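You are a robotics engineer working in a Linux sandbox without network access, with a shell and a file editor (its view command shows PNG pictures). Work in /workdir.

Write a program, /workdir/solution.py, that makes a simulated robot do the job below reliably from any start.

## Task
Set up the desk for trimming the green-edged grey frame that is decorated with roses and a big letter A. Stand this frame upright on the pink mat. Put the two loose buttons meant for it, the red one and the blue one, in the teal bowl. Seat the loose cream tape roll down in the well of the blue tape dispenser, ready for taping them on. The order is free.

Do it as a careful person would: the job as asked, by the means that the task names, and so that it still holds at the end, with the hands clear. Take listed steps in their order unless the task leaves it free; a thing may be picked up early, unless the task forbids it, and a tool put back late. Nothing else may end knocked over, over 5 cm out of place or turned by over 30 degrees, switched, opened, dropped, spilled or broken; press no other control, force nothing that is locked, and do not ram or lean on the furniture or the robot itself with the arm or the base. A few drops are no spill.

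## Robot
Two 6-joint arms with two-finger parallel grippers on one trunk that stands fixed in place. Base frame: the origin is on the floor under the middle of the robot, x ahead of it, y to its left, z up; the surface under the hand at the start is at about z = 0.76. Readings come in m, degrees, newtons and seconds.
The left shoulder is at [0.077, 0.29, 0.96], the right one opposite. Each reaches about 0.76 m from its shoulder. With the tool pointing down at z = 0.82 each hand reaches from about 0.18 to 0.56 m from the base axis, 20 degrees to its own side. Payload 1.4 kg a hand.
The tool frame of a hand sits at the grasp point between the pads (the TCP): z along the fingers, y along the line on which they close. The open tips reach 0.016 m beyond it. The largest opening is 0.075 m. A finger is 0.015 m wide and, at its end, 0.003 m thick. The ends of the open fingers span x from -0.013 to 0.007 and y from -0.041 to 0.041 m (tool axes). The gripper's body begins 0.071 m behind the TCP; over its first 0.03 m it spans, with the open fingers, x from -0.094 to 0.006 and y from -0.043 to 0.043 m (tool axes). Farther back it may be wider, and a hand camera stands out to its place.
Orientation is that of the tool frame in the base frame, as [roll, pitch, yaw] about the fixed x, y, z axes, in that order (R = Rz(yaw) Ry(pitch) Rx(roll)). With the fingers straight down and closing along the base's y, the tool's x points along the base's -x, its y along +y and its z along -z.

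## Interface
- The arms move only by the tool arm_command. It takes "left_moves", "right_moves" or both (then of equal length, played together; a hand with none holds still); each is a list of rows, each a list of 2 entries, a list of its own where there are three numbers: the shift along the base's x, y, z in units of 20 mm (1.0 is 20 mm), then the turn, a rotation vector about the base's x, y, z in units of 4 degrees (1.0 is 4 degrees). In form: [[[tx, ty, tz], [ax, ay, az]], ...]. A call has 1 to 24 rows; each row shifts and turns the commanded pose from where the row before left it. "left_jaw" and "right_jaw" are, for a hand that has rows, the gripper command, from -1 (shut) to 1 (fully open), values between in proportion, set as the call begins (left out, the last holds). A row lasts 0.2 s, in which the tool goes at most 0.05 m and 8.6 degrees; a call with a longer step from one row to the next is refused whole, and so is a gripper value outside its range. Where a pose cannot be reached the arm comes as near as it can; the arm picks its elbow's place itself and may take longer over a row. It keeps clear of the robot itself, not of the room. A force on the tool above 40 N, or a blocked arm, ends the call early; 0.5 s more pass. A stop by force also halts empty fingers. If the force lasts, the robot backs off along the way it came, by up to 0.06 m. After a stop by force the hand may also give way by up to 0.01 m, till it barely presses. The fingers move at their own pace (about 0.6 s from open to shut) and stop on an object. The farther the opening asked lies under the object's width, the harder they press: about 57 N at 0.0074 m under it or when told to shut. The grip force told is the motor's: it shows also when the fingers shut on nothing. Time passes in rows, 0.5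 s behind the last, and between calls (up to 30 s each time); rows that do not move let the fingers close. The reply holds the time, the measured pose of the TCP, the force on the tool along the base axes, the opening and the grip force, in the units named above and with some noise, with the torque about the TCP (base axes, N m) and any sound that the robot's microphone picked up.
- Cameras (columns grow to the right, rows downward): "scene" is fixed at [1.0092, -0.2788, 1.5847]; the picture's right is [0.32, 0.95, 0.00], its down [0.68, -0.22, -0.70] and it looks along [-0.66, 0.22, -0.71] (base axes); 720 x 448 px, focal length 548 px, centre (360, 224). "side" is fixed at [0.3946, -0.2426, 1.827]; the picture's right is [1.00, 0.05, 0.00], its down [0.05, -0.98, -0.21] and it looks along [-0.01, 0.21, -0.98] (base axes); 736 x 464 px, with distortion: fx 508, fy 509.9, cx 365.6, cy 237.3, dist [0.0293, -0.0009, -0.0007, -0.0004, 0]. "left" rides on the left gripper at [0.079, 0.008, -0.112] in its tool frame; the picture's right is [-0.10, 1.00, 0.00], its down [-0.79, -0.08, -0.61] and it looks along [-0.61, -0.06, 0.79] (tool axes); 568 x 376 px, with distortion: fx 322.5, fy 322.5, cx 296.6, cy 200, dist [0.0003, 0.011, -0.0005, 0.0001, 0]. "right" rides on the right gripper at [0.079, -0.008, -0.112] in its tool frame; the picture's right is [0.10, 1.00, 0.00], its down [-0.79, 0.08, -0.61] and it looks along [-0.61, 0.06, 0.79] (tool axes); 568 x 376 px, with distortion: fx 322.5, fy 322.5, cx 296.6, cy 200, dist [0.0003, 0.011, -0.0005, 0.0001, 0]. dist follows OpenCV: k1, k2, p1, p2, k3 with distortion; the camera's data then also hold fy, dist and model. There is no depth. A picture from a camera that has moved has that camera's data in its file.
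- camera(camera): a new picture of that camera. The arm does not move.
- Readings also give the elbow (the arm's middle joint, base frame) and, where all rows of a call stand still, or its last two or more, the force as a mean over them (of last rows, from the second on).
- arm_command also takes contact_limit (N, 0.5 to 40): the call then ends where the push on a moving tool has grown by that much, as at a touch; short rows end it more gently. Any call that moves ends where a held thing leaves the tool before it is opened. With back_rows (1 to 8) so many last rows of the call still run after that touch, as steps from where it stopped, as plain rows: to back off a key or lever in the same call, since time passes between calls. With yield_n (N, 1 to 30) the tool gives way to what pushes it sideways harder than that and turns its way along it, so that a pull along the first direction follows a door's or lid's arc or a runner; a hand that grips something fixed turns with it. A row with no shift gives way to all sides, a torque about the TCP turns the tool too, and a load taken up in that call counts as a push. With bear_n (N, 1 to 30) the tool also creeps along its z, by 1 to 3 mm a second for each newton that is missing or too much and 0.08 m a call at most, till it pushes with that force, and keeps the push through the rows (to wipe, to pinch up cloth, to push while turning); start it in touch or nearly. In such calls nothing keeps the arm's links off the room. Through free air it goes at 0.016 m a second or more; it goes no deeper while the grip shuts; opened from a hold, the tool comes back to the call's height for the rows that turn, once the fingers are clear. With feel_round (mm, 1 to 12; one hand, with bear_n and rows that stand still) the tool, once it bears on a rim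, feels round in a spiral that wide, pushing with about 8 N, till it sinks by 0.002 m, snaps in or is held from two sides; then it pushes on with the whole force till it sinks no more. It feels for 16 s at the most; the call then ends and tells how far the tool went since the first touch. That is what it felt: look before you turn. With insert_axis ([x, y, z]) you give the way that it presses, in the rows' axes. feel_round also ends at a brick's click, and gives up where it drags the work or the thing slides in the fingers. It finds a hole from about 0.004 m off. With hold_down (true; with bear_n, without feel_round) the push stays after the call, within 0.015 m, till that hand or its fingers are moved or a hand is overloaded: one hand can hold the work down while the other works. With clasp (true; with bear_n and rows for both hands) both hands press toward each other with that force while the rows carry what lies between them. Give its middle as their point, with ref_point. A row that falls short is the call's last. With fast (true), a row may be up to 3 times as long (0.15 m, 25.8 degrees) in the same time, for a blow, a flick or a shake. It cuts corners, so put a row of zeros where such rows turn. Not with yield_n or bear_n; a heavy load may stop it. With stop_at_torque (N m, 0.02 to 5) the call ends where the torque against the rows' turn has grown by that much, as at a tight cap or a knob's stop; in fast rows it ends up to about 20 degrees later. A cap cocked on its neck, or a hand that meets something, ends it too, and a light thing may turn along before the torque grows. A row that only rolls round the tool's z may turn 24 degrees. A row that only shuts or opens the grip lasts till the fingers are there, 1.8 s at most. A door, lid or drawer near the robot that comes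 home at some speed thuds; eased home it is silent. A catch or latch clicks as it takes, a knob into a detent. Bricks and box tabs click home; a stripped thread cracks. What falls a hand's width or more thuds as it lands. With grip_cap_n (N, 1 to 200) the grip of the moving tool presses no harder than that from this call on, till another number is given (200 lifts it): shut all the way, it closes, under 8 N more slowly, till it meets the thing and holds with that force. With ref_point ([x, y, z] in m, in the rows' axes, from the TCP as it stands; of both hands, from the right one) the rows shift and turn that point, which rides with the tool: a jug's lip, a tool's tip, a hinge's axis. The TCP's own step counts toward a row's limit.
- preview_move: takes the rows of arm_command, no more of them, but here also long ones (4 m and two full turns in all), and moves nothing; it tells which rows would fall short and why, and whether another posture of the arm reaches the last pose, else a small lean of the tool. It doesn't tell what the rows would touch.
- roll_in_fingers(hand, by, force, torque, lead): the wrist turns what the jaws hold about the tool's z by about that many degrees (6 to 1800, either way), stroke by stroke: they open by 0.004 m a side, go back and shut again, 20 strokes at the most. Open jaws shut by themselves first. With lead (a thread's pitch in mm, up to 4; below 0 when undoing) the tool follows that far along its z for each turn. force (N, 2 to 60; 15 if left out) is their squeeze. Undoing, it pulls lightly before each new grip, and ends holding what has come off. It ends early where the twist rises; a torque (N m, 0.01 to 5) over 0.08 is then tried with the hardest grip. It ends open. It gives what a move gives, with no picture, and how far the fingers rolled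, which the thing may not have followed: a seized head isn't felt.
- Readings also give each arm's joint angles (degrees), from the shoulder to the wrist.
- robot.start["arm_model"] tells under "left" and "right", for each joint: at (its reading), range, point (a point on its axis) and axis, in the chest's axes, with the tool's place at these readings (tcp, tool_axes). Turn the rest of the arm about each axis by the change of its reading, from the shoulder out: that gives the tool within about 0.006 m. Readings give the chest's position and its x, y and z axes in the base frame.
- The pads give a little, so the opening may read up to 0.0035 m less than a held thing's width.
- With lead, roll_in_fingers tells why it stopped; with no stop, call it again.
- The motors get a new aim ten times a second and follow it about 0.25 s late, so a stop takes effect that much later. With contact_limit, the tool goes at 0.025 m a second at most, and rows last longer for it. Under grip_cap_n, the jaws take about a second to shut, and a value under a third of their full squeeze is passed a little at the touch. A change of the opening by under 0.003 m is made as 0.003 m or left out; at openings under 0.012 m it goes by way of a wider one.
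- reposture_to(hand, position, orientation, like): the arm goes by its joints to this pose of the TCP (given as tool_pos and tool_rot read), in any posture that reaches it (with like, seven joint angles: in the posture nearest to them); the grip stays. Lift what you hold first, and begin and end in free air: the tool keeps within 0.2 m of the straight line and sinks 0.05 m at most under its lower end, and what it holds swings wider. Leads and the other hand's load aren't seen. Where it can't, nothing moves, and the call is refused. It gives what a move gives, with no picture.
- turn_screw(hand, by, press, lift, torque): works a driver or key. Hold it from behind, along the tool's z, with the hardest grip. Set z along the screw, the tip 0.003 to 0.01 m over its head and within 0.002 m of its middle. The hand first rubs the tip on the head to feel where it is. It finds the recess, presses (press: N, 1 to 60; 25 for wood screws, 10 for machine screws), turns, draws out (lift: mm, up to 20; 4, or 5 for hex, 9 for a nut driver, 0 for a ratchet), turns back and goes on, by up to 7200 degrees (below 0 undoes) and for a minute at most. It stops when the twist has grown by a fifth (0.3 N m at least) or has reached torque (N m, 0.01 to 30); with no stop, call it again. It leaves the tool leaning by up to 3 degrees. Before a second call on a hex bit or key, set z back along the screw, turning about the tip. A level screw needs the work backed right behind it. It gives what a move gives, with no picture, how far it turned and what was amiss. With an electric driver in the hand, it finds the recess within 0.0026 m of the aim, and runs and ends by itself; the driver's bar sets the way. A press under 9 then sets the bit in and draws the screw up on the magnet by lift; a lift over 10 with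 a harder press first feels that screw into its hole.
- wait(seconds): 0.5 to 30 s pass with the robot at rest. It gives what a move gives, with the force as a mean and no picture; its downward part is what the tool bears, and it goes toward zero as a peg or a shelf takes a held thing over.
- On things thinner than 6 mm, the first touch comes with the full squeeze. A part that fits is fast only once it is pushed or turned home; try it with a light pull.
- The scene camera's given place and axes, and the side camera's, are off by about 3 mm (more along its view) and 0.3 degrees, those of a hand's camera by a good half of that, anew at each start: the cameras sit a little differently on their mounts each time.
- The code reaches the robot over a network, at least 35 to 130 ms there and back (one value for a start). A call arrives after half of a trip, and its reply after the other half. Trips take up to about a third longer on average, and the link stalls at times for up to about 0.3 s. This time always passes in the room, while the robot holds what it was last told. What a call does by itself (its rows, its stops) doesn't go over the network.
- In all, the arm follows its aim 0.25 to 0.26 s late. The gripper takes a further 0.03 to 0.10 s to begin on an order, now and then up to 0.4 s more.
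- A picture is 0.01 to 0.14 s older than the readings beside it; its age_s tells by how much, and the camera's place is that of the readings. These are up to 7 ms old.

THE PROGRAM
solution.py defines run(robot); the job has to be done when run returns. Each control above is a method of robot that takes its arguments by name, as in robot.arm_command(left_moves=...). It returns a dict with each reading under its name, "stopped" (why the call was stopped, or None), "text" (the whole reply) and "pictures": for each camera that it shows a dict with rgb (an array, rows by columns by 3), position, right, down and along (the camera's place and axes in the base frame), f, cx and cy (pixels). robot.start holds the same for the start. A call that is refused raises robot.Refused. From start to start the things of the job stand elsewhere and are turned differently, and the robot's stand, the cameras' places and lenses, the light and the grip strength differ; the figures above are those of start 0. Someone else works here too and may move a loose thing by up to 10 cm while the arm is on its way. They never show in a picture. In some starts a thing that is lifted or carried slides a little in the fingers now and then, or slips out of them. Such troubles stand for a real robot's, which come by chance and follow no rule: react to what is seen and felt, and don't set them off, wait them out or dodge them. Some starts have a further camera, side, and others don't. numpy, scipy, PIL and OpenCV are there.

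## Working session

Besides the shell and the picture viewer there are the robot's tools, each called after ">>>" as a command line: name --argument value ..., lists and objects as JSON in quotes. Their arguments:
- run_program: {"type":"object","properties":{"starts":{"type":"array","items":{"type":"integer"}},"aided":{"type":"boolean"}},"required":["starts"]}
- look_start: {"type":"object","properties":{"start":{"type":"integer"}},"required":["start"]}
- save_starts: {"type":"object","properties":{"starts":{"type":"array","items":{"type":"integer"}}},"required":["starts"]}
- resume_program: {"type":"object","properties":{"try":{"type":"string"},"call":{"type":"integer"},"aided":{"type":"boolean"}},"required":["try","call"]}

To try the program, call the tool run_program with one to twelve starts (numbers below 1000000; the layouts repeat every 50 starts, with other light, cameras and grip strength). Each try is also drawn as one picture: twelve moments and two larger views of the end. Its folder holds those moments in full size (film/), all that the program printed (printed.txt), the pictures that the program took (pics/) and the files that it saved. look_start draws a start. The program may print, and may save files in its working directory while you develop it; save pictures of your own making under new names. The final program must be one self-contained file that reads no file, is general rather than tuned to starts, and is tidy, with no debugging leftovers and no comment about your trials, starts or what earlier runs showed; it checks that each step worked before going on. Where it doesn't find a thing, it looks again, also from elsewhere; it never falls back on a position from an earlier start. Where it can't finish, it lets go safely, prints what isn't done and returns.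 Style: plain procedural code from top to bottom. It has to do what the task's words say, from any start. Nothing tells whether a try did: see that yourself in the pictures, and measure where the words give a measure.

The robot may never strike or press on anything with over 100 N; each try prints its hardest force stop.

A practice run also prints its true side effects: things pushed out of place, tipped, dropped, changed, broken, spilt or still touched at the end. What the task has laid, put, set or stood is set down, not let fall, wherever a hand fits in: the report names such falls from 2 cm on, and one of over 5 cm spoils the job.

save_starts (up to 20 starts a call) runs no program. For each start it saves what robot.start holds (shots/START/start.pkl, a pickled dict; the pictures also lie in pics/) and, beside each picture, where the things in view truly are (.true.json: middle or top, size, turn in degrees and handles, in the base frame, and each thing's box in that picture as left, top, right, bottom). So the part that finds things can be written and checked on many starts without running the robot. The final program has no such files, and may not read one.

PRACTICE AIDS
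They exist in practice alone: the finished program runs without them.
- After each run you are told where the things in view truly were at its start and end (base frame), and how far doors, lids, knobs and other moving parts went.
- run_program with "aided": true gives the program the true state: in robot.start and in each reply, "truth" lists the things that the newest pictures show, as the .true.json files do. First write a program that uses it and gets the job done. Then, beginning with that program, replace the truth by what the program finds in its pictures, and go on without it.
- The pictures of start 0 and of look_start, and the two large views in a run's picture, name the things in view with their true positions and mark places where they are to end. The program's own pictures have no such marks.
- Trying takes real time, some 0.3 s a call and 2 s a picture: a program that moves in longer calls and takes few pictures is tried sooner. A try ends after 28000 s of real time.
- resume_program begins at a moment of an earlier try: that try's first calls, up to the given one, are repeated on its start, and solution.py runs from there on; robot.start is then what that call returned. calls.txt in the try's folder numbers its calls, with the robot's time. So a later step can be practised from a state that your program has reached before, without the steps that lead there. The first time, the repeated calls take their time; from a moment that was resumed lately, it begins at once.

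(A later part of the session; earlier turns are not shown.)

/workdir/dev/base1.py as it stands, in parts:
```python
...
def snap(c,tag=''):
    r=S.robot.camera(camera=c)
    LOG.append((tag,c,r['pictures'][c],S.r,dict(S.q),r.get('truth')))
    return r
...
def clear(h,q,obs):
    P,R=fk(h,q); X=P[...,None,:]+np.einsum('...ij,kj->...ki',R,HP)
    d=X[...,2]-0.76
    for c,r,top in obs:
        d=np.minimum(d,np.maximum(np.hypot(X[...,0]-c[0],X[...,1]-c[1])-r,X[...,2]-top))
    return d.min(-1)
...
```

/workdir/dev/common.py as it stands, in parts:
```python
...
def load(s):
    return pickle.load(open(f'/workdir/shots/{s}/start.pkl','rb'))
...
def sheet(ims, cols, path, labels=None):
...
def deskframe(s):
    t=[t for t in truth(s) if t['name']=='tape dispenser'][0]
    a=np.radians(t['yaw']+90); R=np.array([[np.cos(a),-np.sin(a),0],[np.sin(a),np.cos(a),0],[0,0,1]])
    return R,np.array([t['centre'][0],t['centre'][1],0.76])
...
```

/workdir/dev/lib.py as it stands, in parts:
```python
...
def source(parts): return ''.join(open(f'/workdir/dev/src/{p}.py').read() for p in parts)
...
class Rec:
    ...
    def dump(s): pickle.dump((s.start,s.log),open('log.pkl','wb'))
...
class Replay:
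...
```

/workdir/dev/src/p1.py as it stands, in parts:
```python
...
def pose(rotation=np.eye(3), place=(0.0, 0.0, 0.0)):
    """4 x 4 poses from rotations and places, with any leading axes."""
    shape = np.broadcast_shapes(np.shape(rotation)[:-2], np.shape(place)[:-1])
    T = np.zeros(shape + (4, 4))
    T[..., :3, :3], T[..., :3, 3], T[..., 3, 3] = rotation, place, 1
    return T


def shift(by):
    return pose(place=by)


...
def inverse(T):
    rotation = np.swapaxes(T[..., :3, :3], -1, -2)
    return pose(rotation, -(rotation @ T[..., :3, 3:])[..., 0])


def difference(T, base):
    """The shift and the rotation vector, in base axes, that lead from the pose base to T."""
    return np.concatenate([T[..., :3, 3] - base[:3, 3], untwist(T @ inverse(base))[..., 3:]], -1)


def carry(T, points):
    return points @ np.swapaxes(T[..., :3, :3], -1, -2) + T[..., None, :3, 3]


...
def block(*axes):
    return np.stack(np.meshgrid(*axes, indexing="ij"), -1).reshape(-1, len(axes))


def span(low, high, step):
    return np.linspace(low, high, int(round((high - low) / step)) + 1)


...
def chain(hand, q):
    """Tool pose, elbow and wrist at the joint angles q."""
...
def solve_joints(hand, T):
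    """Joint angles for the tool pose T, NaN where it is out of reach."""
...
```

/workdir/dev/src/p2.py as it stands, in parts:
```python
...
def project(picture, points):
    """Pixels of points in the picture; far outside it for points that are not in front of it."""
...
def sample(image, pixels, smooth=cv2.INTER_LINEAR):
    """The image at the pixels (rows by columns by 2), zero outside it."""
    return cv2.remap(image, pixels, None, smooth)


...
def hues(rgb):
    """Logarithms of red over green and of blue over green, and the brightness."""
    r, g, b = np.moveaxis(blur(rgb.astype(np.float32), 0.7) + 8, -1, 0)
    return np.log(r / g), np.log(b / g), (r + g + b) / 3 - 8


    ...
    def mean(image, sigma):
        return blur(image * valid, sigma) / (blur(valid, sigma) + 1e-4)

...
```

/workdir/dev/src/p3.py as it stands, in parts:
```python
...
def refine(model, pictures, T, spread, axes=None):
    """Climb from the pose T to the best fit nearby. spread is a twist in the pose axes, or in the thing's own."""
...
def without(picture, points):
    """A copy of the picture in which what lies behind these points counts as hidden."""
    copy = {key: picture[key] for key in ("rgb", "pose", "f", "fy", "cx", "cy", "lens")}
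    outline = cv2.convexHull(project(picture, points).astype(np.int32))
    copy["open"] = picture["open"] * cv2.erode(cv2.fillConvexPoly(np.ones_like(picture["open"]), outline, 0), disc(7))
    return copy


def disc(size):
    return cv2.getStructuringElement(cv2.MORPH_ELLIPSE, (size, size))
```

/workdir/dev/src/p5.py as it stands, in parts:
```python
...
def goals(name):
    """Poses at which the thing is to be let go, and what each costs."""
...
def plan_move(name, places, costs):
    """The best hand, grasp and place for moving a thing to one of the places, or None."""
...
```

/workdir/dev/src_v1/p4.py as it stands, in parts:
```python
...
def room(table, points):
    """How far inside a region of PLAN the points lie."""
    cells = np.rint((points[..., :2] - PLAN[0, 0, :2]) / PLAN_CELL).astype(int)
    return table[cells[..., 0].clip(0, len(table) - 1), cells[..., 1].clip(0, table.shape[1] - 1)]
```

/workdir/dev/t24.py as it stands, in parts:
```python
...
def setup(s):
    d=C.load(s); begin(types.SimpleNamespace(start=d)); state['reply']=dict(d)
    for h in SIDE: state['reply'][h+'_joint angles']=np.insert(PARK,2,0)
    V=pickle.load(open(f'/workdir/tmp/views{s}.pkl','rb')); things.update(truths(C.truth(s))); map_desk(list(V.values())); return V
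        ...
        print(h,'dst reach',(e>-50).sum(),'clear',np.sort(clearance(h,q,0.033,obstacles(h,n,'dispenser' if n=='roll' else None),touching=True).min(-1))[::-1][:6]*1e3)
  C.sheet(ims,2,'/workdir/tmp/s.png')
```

```bash
cd /workdir/dev; cat t30.py; python3 t30.py 011_start1 37 75
```

```text
from lib import *
g=globals(); load_parts(g,['p1'])
run=sys.argv[1]; a,b=int(sys.argv[2]),int(sys.argv[3])
start,log=pickle.load(open(f'/workdir/runs/{run}/log.pkl','rb'))
J=lambda r,h: np.array(r[h+'_joint angles'])[[0,1,3,4,5,6]]
aim={h:chain(h,J(start,h))[0] for h in SIDE}; prev={h:J(start,h) for h in SIDE}; paim=dict(prev)
for i,(n,kw,r) in enumerate(log,1):
    if n!='arm_command': continue
    h='left' if 'left_moves' in kw else 'right'
    for s,t in kw[h+'_moves']:
        T=aim[h].copy(); T[:3,3]+=np.array(s)*0.02; T[:3,:3]=Rotation.from_rotvec(np.radians(np.array(t)*4)).as_matrix()@T[:3,:3]; aim[h]=T
    q=J(r,h); qa=solve_joints(h,aim[h])
    if a<=i<=b: print(i,h[0],'q',q.round(),'daim',(qa-paim[h]).round(2),'dq',(q-prev[h]).round(2),'aim-q',(qa-q).round(2),'mm',((aim[h][:3,3]-chain(h,q)[0][:3,3])*1e3).round(1),r[h+'_contact_force'],'STOP' if r['stopped'] else '')
    if r['stopped']:
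        aim[h]=chain(h,q)[0]; qa=q
        if a<=i<=b: print('   ',r['stopped'])
    prev[h]=q; paim[h]=qa
37 l q [ 47.  50.  59.  50. 112.  45.] daim [ 0.08  1.15 -0.09 -1.37  1.67  8.79] dq [ 0.1  1.1  0.3 -1.2  1.8  9.2] aim-q [ 0.21  0.82 -1.06  0.28  0.4   0.05] mm [ 1.1 -2.3 -1.7] [-2.9, 4.0, 1.0] 
38 l q [ 47.  50.  59.  50. 112.  45.] daim [0. 0. 0. 0. 0. 0.] dq [0. 0. 0. 0. 0. 0.] aim-q [ 0.21  0.82 -1.06  0.28  0.4   0.05] mm [ 1.1 -2.3 -1.7] [-2.4, 4.0, -0.6] 
42 l q [ 47.  50.  58.  50. 112.  45.] daim [ 0.    0.    0.   -0.27  0.36  0.  ] dq [ 0.   0.3 -0.7  0.1  0.3  0. ] aim-q [ 0.21  0.52 -0.36 -0.09  0.47  0.05] mm [ 0.4 -1.3 -2.4] [-2.2, 2.3, 0.7] 
43 l q [ 47.  50.  61.  49. 113.  44.] daim [ 0.21 -1.47  2.65 -1.91  0.56 -1.56] dq [ 0.1 -0.1  2.2 -1.5  0.5 -1.4] aim-q [ 0.32 -0.85  0.09 -0.5   0.53 -0.11] mm [ 1.  -3.1  7.8] [4.0, -4.1, 0.3] 
44 l q [ 47.  49.  60.  48. 113.  44.] daim [ 0.11 -0.82 -0.83 -0.41  0.06  1.04] dq [ 0.2 -0.6 -0.6 -0.4  0.4  0.6] aim-q [ 0.23 -1.06 -0.13 -0.52  0.2   0.33] mm [ 1.7 -4.5 11. ] [0.0, -0.4, -2.0] 
45 l q [ 47.  49.  61.  48. 112.  44.] daim [-0.35  1.33  1.01 -0.01 -1.04 -0.65] dq [-0.2 -0.1  1.4 -0.7 -0.8 -0.3] aim-q [ 0.08  0.37 -0.52  0.17 -0.04 -0.02] mm [ 0.2 -1.5 -0.6] [2.1, -2.2, 0.4] 
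46 l q [ 47.  49.  62.  48. 113.  44.] daim [ 0.    0.   -0.   -0.28  0.33 -0.  ] dq [ 0.1  0.   0.1 -0.2  0.1  0. ] aim-q [-0.02  0.37 -0.62  0.08  0.2  -0.02] mm [ 1.8 -0.9  0.1] [1.0, -0.8, 0.6] 
47 l q [ 47.  49.  61.  48. 113.  44.] daim [-0.    0.    0.   -0.2   0.75  0.  ] dq [-0.2  0.  -0.1 -0.1  0.3  0. ] aim-q [ 0.18  0.37 -0.52 -0.02  0.65 -0.02] mm [ 1.4 -1.2 -0. ] [5.2, -6.0, 0.4] 
48 l q [ 47.  49.  63.  46. 113.  45.] daim [ 0.49  1.07  1.52 -1.86  0.09  0.71] dq [ 0.5  0.2  1.5 -1.8  0.3  0.5] aim-q [ 0.17  1.24 -0.5  -0.08  0.43  0.19] mm [ 0.1 -0.7 -8. ] [0.8, 0.8, 1.0] 
49 l q [ 47.  50.  64.  44. 113.  44.] daim [-0.63  0.28  1.8  -2.17 -0.34 -0.82] dq [-0.3  0.9  1.4 -2.   0.  -0.5] aim-q [-0.15  0.62 -0.09 -0.25  0.09 -0.13] mm [ 1.3  1.2 -4.7] [-3.1, 4.1, -0.1] 
50 l q [ 47.  50.  64.  44. 113.  44.] daim [0. 0. 0. 0. 0. 0.] dq [ 0.   0.   0.   0.  -0.1  0. ] aim-q [-0.15  0.62 -0.09 -0.25  0.19 -0.13] mm [ 1.5  1.4 -4.7] [-2.5, 2.7, -0.5] 
52 l q [ 47.  50.  64.  44. 113.  44.] daim [-0.   -0.    0.   -0.18  0.54 -0.  ] dq [ 0.   0.   0.  -0.1  0.2 -0.1] aim-q [-0.15  0.62 -0.09 -0.33  0.53 -0.03] mm [ 2.4  1.8 -4.4] [-1.3, 2.0, 0.9] 
53 l q [ 47.  51.  64.  42. 113.  44.] daim [-0.01  0.68  1.1  -1.77 -0.02 -0.01] dq [-0.1  0.7  0.2 -1.2  0.   0.1] aim-q [-0.06  0.6   0.8  -0.89  0.51 -0.14] mm [ 0.3  2.9 -8.4] [-0.3, -0.3, 1.5] 
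54 l q [ 47.  50.  67.  40. 113.  44.] daim [ 0.37 -0.86  1.77 -1.53  0.05  0.37] dq [ 0.2 -1.2  2.9 -2.9  0.1  0. ] aim-q [ 0.1   0.94 -0.32  0.48  0.46  0.22] mm [-1.3  1.8 -6.9] [2.0, -2.4, 1.8] 
55 l q [ 47.  49.  68.  38. 113.  44.] daim [-0.35 -1.07  1.49 -1.26 -0.14 -0.35] dq [-0.2 -0.5  1.1 -1.   0.  -0.1] aim-q [-0.05  0.37  0.07  0.22  0.32 -0.03] mm [-0.5  2.5 -3.8] [-0.5, 0.1, 1.2] 
56 l q [ 47.  51.  65.  43. 113.  44.] daim [-0.17  2.03 -5.47  5.92 -1.02  0.65] dq [ 0.   1.4 -3.8  4.7 -0.4  0.4] aim-q [-0.22  1.   -1.6   1.44 -0.3   0.22] mm [ 0.8  0.7 -2. ] [-3.5, 4.2, -0.2] 
57 l q [ 47.  52.  61.  46. 113.  44.] daim [-0.27  0.73 -2.29  1.48 -0.04 -0.92] dq [-0.2  1.2 -3.4  2.7 -0.2 -0.6] aim-q [-0.28  0.53 -0.49  0.21 -0.15 -0.1 ] mm [ 1.8  1.4 -2.4] [-4.4, 3.9, 0.4] 
58 l q [ 46.  52.  61.  46. 113.  44.] daim [ 0.    0.    0.   -0.76  1.01  0.  ] dq [-0.1  0.2 -0.5 -0.1  0.5  0.1] aim-q [-0.18  0.33  0.01 -0.45  0.36 -0.2 ] mm [ 2.7  1.4 -2.3] [-2.8, 1.9, 0.6] 
59 l q [ 46.  52.  61.  46. 113.  44.] daim [ 0.   -0.   -0.    0.99 -1.19  0.  ] dq [ 0.   0.   0.3  0.4 -0.5  0. ] aim-q [-0.18  0.33 -0.29  0.13 -0.33 -0.2 ] mm [ 0.7  0.6 -1.7] [-0.4, 0.4, 0.1] 
60 l q [ 46.  52.  61.  45. 113.  44.] daim [-0.    0.   -0.   -1.    0.04 -0.  ] dq [ 0.   0.   0.3 -1.1 -0.2  0. ] aim-q [-0.18  0.33 -0.59  0.23 -0.09 -0.2 ] mm [ 1.9  0.3 -0.1] [0.8, -2.0, 0.3] 
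61 l q [ 46.  52.  61.  46. 113.  44.] daim [ 0.   -0.    0.    1.06  0.86  0.  ] dq [-0.1  0.  -0.2  1.1  0.5 -0.1] aim-q [-0.08  0.33 -0.39  0.19  0.27 -0.1 ] mm [ 1.4  0.9 -0.9] [-2.0, 1.8, -0.9] 
62 l q [ 46.  52.  61.  46. 112.  44.] daim [ 0.    0.    0.   -1.13 -1.3   0.  ] dq [ 0.   0.2 -0.4 -0.7 -0.6  0.1] aim-q [-0.08  0.13  0.01 -0.25 -0.43 -0.2 ] mm [ 0.2 -0.7 -1.2] [-0.2, 1.4, 0.5] 
63 l q [ 46.  52.  63.  44. 112.  44.] daim [ 0.06 -0.82  3.35 -2.48  0.02  0.06] dq [ 0.  -0.6  2.3 -1.9 -0.3  0. ] aim-q [-0.02 -0.09  1.05 -0.82 -0.11 -0.13] mm [-1.2  1.2 -4. ] [3.3, -3.7, 2.8] 
64 l q [ 46.  51.  65.  42. 112.  44.] daim [-0.13  0.68  0.94 -1.14 -0.05 -0.13] dq [ 0.  -0.6  1.6 -1.4  0.   0. ] aim-q [-0.15  1.19  0.4  -0.56 -0.16 -0.26] mm [ -1.    2.6 -12.2] [-3.1, 2.5, 2.3] 
65 l q [ 46.  51.  65.  42. 112.  44.] daim [-0.08  0.44  0.24 -0.6  -0.03 -0.08] dq [ 0.   0.   0.  -0.1  0.   0. ] aim-q [-0.23  1.63  0.63 -1.07 -0.19 -0.35] mm [ -0.6   3.3 -17. ] [0.0, -1.4, 6.0] 
66 l q [ 47.  51.  64.  44. 113.  44.] daim [ 0.57 -0.46 -3.26  3.97  1.3   0.76] dq [ 0.2  0.1 -1.2  1.8  0.4  0.3] aim-q [ 0.13  1.07 -1.42  1.11  0.71  0.12] mm [ 0.7  0.3 -2.6] [-3.5, 4.6, -0.2] 
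67 l q [ 47.  51.  63.  44. 112.  44.] daim [ 0.   -0.    0.    0.66 -1.58  0.  ] dq [ 0.   0.2 -0.4  0.4 -0.3  0. ] aim-q [ 0.13  0.87 -1.02  1.37 -0.58  0.12] mm [-3.6 -0.5 -3.9] [-1.2, 3.2, -0.3] 
68 l q [ 46.  51.  63.  44. 112.  44.] daim [ 0.    0.   -0.    0.64 -0.58 -0.  ] dq [-0.1  0.   0.1 -0.1 -0.2  0. ] aim-q [ 0.23  0.87 -1.12  2.1  -0.96  0.12] mm [-6.7 -0.2 -4.3] [0.3, 0.7, 0.2] 
69 l q [ 47.  51.  63.  46. 111.  44.] daim [ 0.   -0.    0.    0.62 -0.7   0.  ] dq [ 0.2  0.   0.1  1.8 -1.   0. ] aim-q [ 0.03  0.87 -1.22  0.92 -0.66  0.12] mm [-1.2 -2.  -2.4] [-6.7, 8.6, -0.4] 
70 l q [ 47.  50.  64.  44. 113.  45.] daim [ 0.33 -2.76  1.79 -2.71  2.74  0.43] dq [ 0.2 -1.2  1.  -1.8  1.6  0.4] aim-q [ 0.16 -0.7  -0.43  0.01  0.48  0.15] mm [ 2.2 -2.7  8.8] [7.3, -8.4, -1.8] 
71 l q [ 47.  50.  66.  42. 113.  45.] daim [-0.    2.26  1.24 -1.83 -0.   -0.  ] dq [ 0.   0.2  1.6 -2.2  0.   0. ] aim-q [ 0.16  1.36 -0.79  0.38  0.48  0.15] mm [-0.4  0.2 -8. ] [-0.4, -0.3, 0.9] 
72 l q [ 47.  50.  67.  41. 113.  45.] daim [ 0.    0.09  0.75 -0.84  0.    0.  ] dq [ 0.   0.   0.7 -1.2  0.1  0. ] aim-q [ 0.17  1.45 -0.74  0.74  0.38  0.15] mm [-1.9  1.4 -9.4] [-0.2, 0.6, 2.5] 
73 l q [ 47.  51.  67.  41. 113.  45.] daim [0. 0. 0. 0. 0. 0.] dq [0.  0.4 0.  0.1 0.1 0. ] aim-q [ 0.17  1.05 -0.74  0.64  0.28  0.15] mm [-1.3  0.2 -5.8] [-2.0, 2.5, 1.0] 
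74 l q [ 49.  43.  69.  47. 114.  47.] daim [ 2.36 -9.01  2.77  6.02  0.92  2.47] dq [ 2.4 -7.4  2.3  5.9  0.7  2.3] aim-q [ 0.12 -0.56 -0.27  0.76  0.5   0.32] mm [-0.4  0.8  5.8] [3.8, -3.2, -0.5] 
75 l q [ 49.  43.  69.  47. 114.  47.] daim [0. 0. 0. 0. 0. 0.] dq [0. 0. 0. 0. 0. 0.] aim-q [ 0.12 -0.56 -0.27  0.76  0.5   0.32] mm [-0.4  0.8  5.8] [3.6, -3.8, -0.5] 
```

```bash
cd /workdir/dev; cat > t43.py <<'E'
from ev import *
for run in sys.argv[1:]:
    start,log=pickle.load(open(f'/workdir/runs/{run}/log.pkl','rb')); E=[];D=[]
    for n,kw,r in log:
        if n!='arm_command': continue
        h='left' if 'left_moves' in kw else 'right'
        q=np.array(r[h+'_joint angles'])[[0,1,3,4,5,6]]
        T=pose(Rotation.from_euler('xyz',r[h+'_tool_rot'],degrees=True).as_matrix(),r[h+'_tool_pos'])
        E.append(difference(chain(h,q)[0],T)*[1e3,1e3,1e3,57,57,57]); D.append(solve_joints(h,T)-q)
    E=np.array(E);D=np.array(D); print(run,E.mean(0),E.std(0),np.abs(E).max(0)); print('   ',np.nanmean(D,0),np.nanstd(D,0),np.nanmax(np.abs(D),0),np.isnan(D).sum())
E
python3 t43.py 011_start0 011_start1 011_start3
```

```text
011_start0 [-0.003  0.022  0.006  0.006  0.     0.003] [0.226 0.225 0.252 0.048 0.047 0.049] [0.657 0.616 0.778 0.117 0.127 0.138]
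    [-0.002  0.006 -0.008  0.001  0.003  0.004] [0.044 0.055 0.076 0.061 0.047 0.049] [0.149 0.145 0.261 0.211 0.121 0.133] 0
011_start1 [-0.036 -0.017  0.025 -0.004  0.005  0.002] [0.27  0.254 0.28  0.05  0.049 0.05 ] [0.772 0.646 0.917 0.134 0.153 0.119]
    [ 0.004  0.017 -0.023  0.003  0.006  0.003] [0.037 0.052 0.089 0.075 0.045 0.045] [0.121 0.161 0.317 0.219 0.112 0.145] 0
011_start3 [0.016 0.027 0.01  0.003 0.005 0.003] [0.22  0.246 0.286 0.045 0.052 0.047] [0.608 0.696 0.936 0.105 0.126 0.136]
    [ 0.004  0.005 -0.003 -0.003  0.004  0.   ] [0.036 0.052 0.08  0.067 0.047 0.046] [0.1   0.14  0.251 0.185 0.116 0.109] 0
```

```bash
cd /workdir/dev; cat > snap.py <<'E'
"""snap.py RUN CALL : replay RUN with its own source up to CALL and save the program's state"""
from lib import *
import lib
def snapshot(run,call):
    f=f'/workdir/tmp/snap_{run}_{call}.pkl'
    if not os.path.exists(f):
        g={}; exec(compile(open(f'/workdir/runs/{run}/source.py').read(),'src','exec'),g); plans=[]; pics=[]
        g['note']=lambda tag,*a: plans.append(a[0]) if tag=='plan' else None
        look0=g['look']
        def look(c):
            p=look0(c); pics.append((R.i,{k:v for k,v in p.items() if k in ('rgb','pose','f','fy','cx','cy','lens','open','camera')})); return p
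        g['look']=look
        R=Replay(run); R.log=R.log[:call]
        try: g['run'](R)
        except Done as e: assert R.i==call,(R.i,call)
        st={k:v for k,v in g['state'].items() if k!='robot'}
        pickle.dump((st,g['arms'],g['things'],plans[-1] if plans else None,dict(pics[-8:]),R.truth),open(f,'wb'))
    return pickle.load(open(f,'rb'))
def restore(g,run,call):
    st,a,t,plan,pics,truth=snapshot(run,call)
    for k,v in (('state',st),('arms',a),('things',t)): g[k].clear(); g[k].update(v)
    return plan,pics,truth
if __name__=='__main__':
    for a in sys.argv[1:]: run,c=a.split(':'); snapshot(run,int(c)); print('ok',a)
E
for r in 011_start0 011_start1 011_start3; do echo $r; grep -B2 'regauge' ../runs/$r/say.txt | cut -c1-130; done
```

```text
011_start0
  pic#37 l  q=0.79 a=906 chi=5 [-1.3  1.7 -2.1  0.1  0.4 -0.3]
refit dispenser [ 452.8 -113.8  788. ] yaw -0 err [ 2.8 -3.8  0. ] -0.4 [1.25 0.67] False
regauge roll [ 456.9 -114.1  850.5] yaw 89 err [ 0.9 -4.1  0.5] -1.0 [0.99] [-1.6  0.3  1.4  9.7 -0.8 -3.8]
--
  pic#48 l  q=0.80 a=936 chi=2 [-0.7 -0.3 -0.8  0.   0.  -0.1]
refit dispenser [ 452.8 -113.6  788. ] yaw -1 err [ 2.8 -3.6 -0. ] -0.6 [1.35 0.6 ] False
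regauge roll [ 458.1 -115.   853.4] yaw 89 err [ 2.1 -3.   0.4] -0.9 [1.02] [ 0.4 -0.3  0.2  7.6  9.5 -2.9]
--
  #120 t=264.2 l n=1  [0.584, -0.0539, 0.8937] F [-6.4, 4.5, -2.2] gap 0.0118 56.7  
  pic#121 l  q=0.70 a=605 chi=3 [-0.9 -0.5 -2.1  0.1  0.2  0.1]
regauge frame [640.8 -27.8 834.9] yaw 70 err [ 1.8 -4.8 -2.1] 0.2 [1.49] [  0.2   0.1  -3.4   7.8 -16.2   7.7]
011_start1
  pic#39 l  q=0.80 a=1115 chi=4 [-1.   1.4 -2.3 -0.   0.4 -0.1]
refit dispenser [450.3 -62.4 788. ] yaw -0 err [ 0.3 -2.4  0. ] -0.2 [1.32 0.56] False
regauge roll [455.5 -62.8 850.3] yaw 90 err [ 0.5 -1.8  0.3] 0.4 [1.06] [-0.9 -0.4  0.1 -8.  11.2  5.8]
--
  pic#98 r  q=0.60 a=651 chi=10 [-2.4  2.2 -2.   0.1  0.2  0.3]
refit dispenser [451.  -62.3 788. ] yaw 1 err [ 1.  -2.3  0. ] 1.1 [0.83 0.6 ] False
regauge frame [617.3  -2.8 848.8] yaw 149 err [ 0.3 -2.8 -1.2] -0.4 [1.22] [ -2.1  -2.5  -3.4 -21.3 -14.2 -27.6]
011_start3
  pic#39 l  q=0.81 a=1040 chi=3 [ 0.8  2.7 -1.4  0.1  0.1 -0.4]
refit dispenser [502.9  -9.5 788. ] yaw -1 err [2.9 0.5 0. ] -1.1 [1.28 0.51] False
regauge roll [515.3  -8.4 850.2] yaw 90 err [ 3.3  0.6 -0.8] -2.2 [1.36] [ 0.6  1.5  0.2  0.2 -5.6 -2.6]
--
  pic#87 l  q=0.32 a=289 chi=5 [-0.5 -1.1 -1.9  0.1  0.5 -0.3]
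refit dispenser [502.9  -9.4 788. ] yaw 2 err [2.9 0.6 0. ] 1.9 [1.1  0.74] False
regauge frame [691.3  48.8 839.1] yaw 69 err [ 2.3 -0.2 -0.9] -0.0 [1.27] [  2.   -0.7   2.2 -20.3  21.1 -21.3]
```

```bash
cd /workdir/dev; (python3 snap.py 011_start0:39 011_start1:41 &  python3 snap.py 011_start3:41 ; wait); cat > t44.py <<'E'
from ev import *; import snap
for run,c in (('011_start0',39),('011_start1',41),('011_start3',41)):
    plan,pics,truth=snap.restore(globals(),run,c); P=[pics[i] for i in (c-2,c-1,c)]; hand=plan['hand']
    N={t['name']:t for t in truth}; T=P[0]['pose']@inverse(arms[hand]['mount']); R0=T@state['held'][hand][1]
    D=refine(MODELS['dispenser'],[without(P[0],carry(R0,MODELS['roll']['body']))],things['dispenser'],[.004,.004,0,0,0,.05])[0]
    true=np.array(N['tape roll']['centre'])-N['tape dispenser']['centre']-np.array([0.007,0,-0.028])
    ax=lambda R: carry(inverse(D)@R,np.array([ROLL_RADIUS*Z]))[0]
    print(run,'prior err',((ax(R0)-true)*1e3).round(1))
    for pp,l in ((P[:1],'hand'),(P,'all')):
      for d in ([0,0,0],[0.004,0,0],[-0.004,0,0],[0,0,0.005],[0,0,-0.005],[0.005,0,-0.008],[-0.005,0,-0.008]):
        R=T@shift(d)@inverse(T)@R0; o=''
        for sp in ([0.0003,0.0015,0.0003,0.01,0,0.01],[0.004,0.0015,0.004,0.01,0,0.01]):
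            F,s=refine(MODELS['roll'],pp,R,sp,T); o+=f'  {((ax(F)-true)*1e3).round(1)} {s:.2f}'
        print(l,d,o)
E
python3 t44.py
```

```text
ok 011_start3:41
ok 011_start0:39
ok 011_start1:41
011_start0 prior err [-1.6  0.1  0.5]
hand [0, 0, 0]   [-1.7  0.1  0.6] 1.02  [-1.8 -0.1  0.6] 0.98
hand [0.004, 0, 0]   [-4.7  1.2 -0.9] 0.26  [-1.6  0.9  0.5] 1.03
hand [-0.004, 0, 0]   [ 1.7 -0.4  3.6] 0.48  [-2.   0.1  0.7] 1.02
hand [0, 0, 0.005]   [ 2.4 -0.2 -1.9] 0.85  [-1.4 -0.   0.5] 0.99
hand [0, 0, -0.005]   [-4.6  0.8  4.8] 0.49  [-1.9  0.1  0.7] 0.99
hand [0.005, 0, -0.008]   [-10.4   1.6   2.8] 0.60  [-2.1  0.1  0.7] 0.99
hand [-0.005, 0, -0.008]   [-2.5 -0.3  9.6] 0.41  [-2.4  0.2  0.8] 0.98
all [0, 0, 0]   [-1.4 -0.2  0.4] 1.04  [-1.  -0.2  0.3] 1.04
all [0.004, 0, 0]   [-4.1  1.2 -1.2] 0.49  [-1.1 -0.1  0.3] 1.04
all [-0.004, 0, 0]   [ 1.9 -0.7  3.5] 0.76  [-0.9 -0.2  0.2] 1.02
all [0, 0, 0.005]   [ 2.2 -0.2 -1.8] 0.85  [-0.8 -0.1  0.2] 1.03
all [0, 0, -0.005]   [-4.2  0.3  4.7] 0.59  [-0.9 -0.1  0.3] 1.04
all [0.005, 0, -0.008]   [-10.5   1.6   2.8] 0.64  [-0.7 -0.3  0.2] 1.03
all [-0.005, 0, -0.008]   [-2.6 -0.3  9.6] 0.50  [-0.7 -0.4  0.2] 1.03
011_start1 prior err [0.2 0.4 0.3]
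hand [0, 0, 0]   [0.1 0.7 0.3] 1.08  [-0.3  0.7  0.7] 1.07
hand [0.004, 0, 0]   [-2.9  1.2 -1. ] 0.44  [0.1 0.5 0.4] 1.07
hand [-0.004, 0, 0]   [3.5 0.7 2.5] 0.59  [ 1.   0.5 -0.4] 1.04
hand [0, 0, 0.005]   [ 3.4  0.5 -2.8] 0.82  [0.2 0.5 0.3] 1.07
hand [0, 0, -0.005]   [-2.2  1.3  4.6] 0.69  [-0.3  0.8  0.6] 1.06
hand [0.005, 0, -0.008]   [-8.3  2.   4.2] 0.76  [-0.5  0.8  0.7] 1.06
hand [-0.005, 0, -0.008]   [0.2 0.8 7.9] 0.66  [0.  0.6 0.4] 1.05
all [0, 0, 0]   [0.  0.3 0.4] 1.05  [-0.7  0.4  0.9] 1.06
all [0.004, 0, 0]   [-2.7  0.6 -1.3] 0.63  [-0.6  0.4  1. ] 1.07
all [-0.004, 0, 0]   [2.8 0.  2.5] 0.70  [-0.6  0.5  1. ] 1.06
all [0, 0, 0.005]   [ 3.6 -0.2 -3.1] 0.73  [-0.6  0.4  1. ] 1.06
all [0, 0, -0.005]   [-2.1  0.9  4.5] 0.63  [-0.6  0.4  0.9] 1.06
all [0.005, 0, -0.008]   [-8.5  1.9  4.4] 0.70  [-0.6  0.4  1. ] 1.06
all [-0.005, 0, -0.008]   [ 0.4 -0.2 10. ] 0.44  [-0.6  0.3  1. ] 1.07
011_start3 prior err [ 0.3  0.3 -0.8]
hand [0, 0, 0]   [ 0.4  0.3 -0.9] 1.36  [ 3.2  0.4 -3.1] 1.43
hand [0.004, 0, 0]   [-2.2  0.1 -2.1] 0.90  [ 2.3  0.3 -2.5] 1.41
hand [-0.004, 0, 0]   [4.1 0.3 2. ] 1.05  [ 3.   0.3 -3. ] 1.42
hand [0, 0, 0.005]   [ 3.7  0.6 -4. ] 1.36  [ 3.8  0.3 -3.6] 1.42
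hand [0, 0, -0.005]   [-1.6  0.3  4.5] 1.11  [ 1.4  0.2 -1.4] 1.35
hand [0.005, 0, -0.008]   [-6.9 -0.2  4.6] 0.94  [ 1.1  0.3 -1.6] 1.36
hand [-0.005, 0, -0.008]   [ 0.9 -0.   9.1] 0.87  [ 1.9  0.3 -1.7] 1.34
all [0, 0, 0]   [ 0.1  0.7 -0.7] 1.28  [-0.2  0.5 -0.5] 1.26
all [0.004, 0, 0]   [-2.   0.1 -2.3] 1.08  [-0.3  0.5 -0.4] 1.26
all [-0.004, 0, 0]   [2.7 0.6 0.6] 0.89  [ 0.   0.8 -0.9] 1.29
all [0, 0, 0.005]   [ 3.6  0.7 -3.8] 1.06  [-0.1  0.6 -0.6] 1.26
all [0, 0, -0.005]   [-1.9  0.8  4. ] 0.96  [-0.1  0.8 -0.7] 1.28
all [0.005, 0, -0.008]   [-6.8 -0.   4.2] 0.79  [-0.2  0.5 -0.4] 1.26
all [-0.005, 0, -0.008]   [0.8 0.4 8.9] 0.54  [-0.4  0.4 -0.3] 1.27
```

```bash
cd /workdir/dev; cat > t45.py <<'E'
from t24 import *
ims=[]
for s in map(int,sys.argv[1:]):
    V=setup(s); p=V['side'] if 'side' in V else V['scene']
    c=PLAN[state['mat']>0].mean(0); G=block(span(c[0]-.13,c[0]+.15,0.001),span(c[1]-.19,c[1]+.19,0.001),[DESK+0.002]).reshape(281,-1,3)
    im=sample(p['rgb'],project(p,G),cv2.INTER_CUBIC); px=lambda P:np.rint((P[...,1::-1]-G[0,0,1::-1])*1000).astype(int)
    m=(room(state['mat'],G)>0).astype(np.uint8); im[(m-cv2.erode(m,disc(3)))>0]=(0,255,0)
    for u in px(state['clutter']): cv2.circle(im,tuple(u.tolist()),1,(0,0,255),-1)
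    pl=plan_move('frame',*goals('frame'))
    if pl:
        for u in px(carry(pl['place'],FEET)): cv2.circle(im,tuple(u.tolist()),3,(255,255,0),-1)
        B=carry(pl['place'],MODELS['frame']['body'])
        for u in px(B[B[:,2]<DESK+0.035]): cv2.circle(im,tuple(u.tolist()),1,(0,0,0),-1)
    ims.append(im)
C.sheet(ims,4,'/workdir/tmp/s.png',sys.argv[1:])
E
python3 t45.py 0 1 2 3 5 6 8 9 10 12 13 14
```

```text
(no output)
```

View /workdir/tmp/s.png

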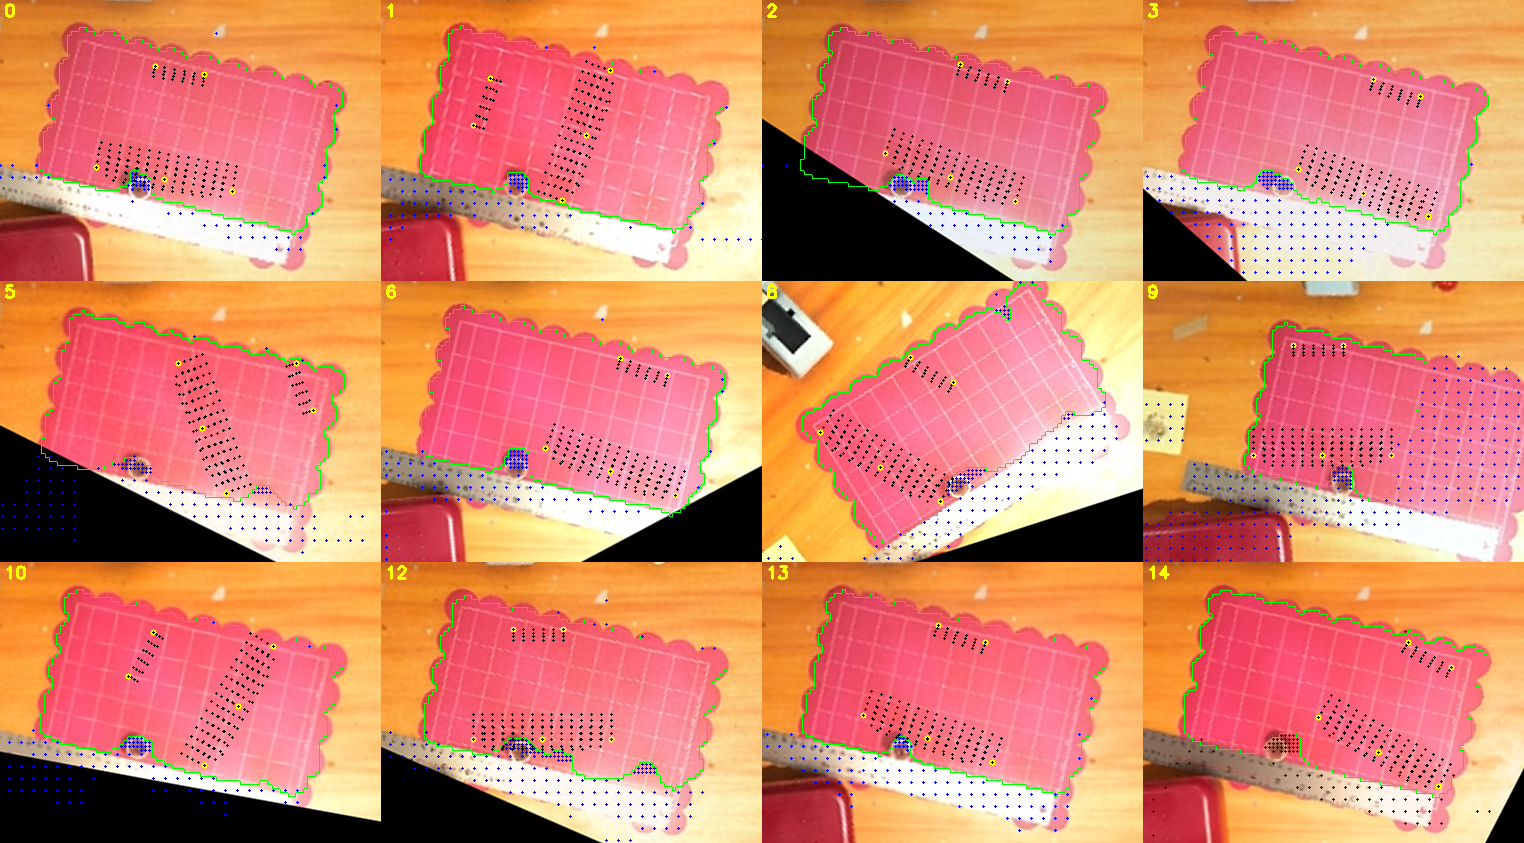

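```bash
cd /workdir/dev; cat > t46.py <<'E'
from t24 import *
for s in range(40):
    V=setup(s); A,o=C.deskframe(s); out=f'{s} area {(state["mat"]>0).sum()*PLAN_CELL**2*1e4:.0f}'
    M=[t for t in C.truth(s) if 'mat' in t['name']][0]
    G=np.array([*M['centre'][:2],DESK])+block(span(-0.06,0.02,0.01),span(-0.11,0.11,0.01),[0])@A.T
    for k,p in V.items():
        u=project(p,G[None]); ok=sample(p['open'],u)[0]>0
        if ok.mean()>0.2:
            a,b,l=[sample(h,u)[0][ok] for h in hues(p['rgb'])]; f=COLOURS['pink'](a,b,l).mean()
            if f<0.9: out+=f' | {k} {f:.2f} a{np.percentile(a,[5,50,95]).round(2)} b{np.percentile(b,[5,50,95]).round(2)} l{np.percentile(l,[5,50,95]).round()}'
    print(out)
E
python3 t46.py
```

```text
0 area 416
1 area 414 | left 0.68 a[0.07 1.09 1.26] b[-0.47  0.29  0.38] l[ 79. 143. 159.]
2 area 409
3 area 405
4 area 421
5 area 401
6 area 419
7 area 397 | right 0.72 a[0.1  0.19 0.35] b[0.04 0.08 0.12] l[210. 230. 243.]
8 area 397 | left 0.74 a[0.15 0.88 1.17] b[-0.55  0.21  0.34] l[ 47. 152. 169.]
9 area 224 | scene 0.51 a[0.14 0.73 1.1 ] b[-0.29  0.17  0.41] l[ 74. 142. 158.]
10 area 414
11 area 410
12 area 390
13 area 416
14 area 419
15 area 417
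16 area 410
17 area 433
18 area 425
19 area 416
20 area 420
21 area 408
22 area 419
23 area 417
24 area 407
25 area 424
26 area 416
27 area 423
28 area 390
29 area 417 | left 0.88 a[0.4  0.7  0.86] b[-0.33  0.23  0.31] l[107. 174. 188.]
30 area 413
31 area 415
32 area 421
33 area 412
34 area 420
35 area 407
36 area 412
37 area 417
38 area 410
39 area 431
```

```bash
cd /workdir/dev; python3 - <<'E'
from t24 import *
V=setup(9); C.sheet([p['rgb'] for p in V.values()],2,'/workdir/tmp/s.png',list(V))
E
```

```text
(no output)
```

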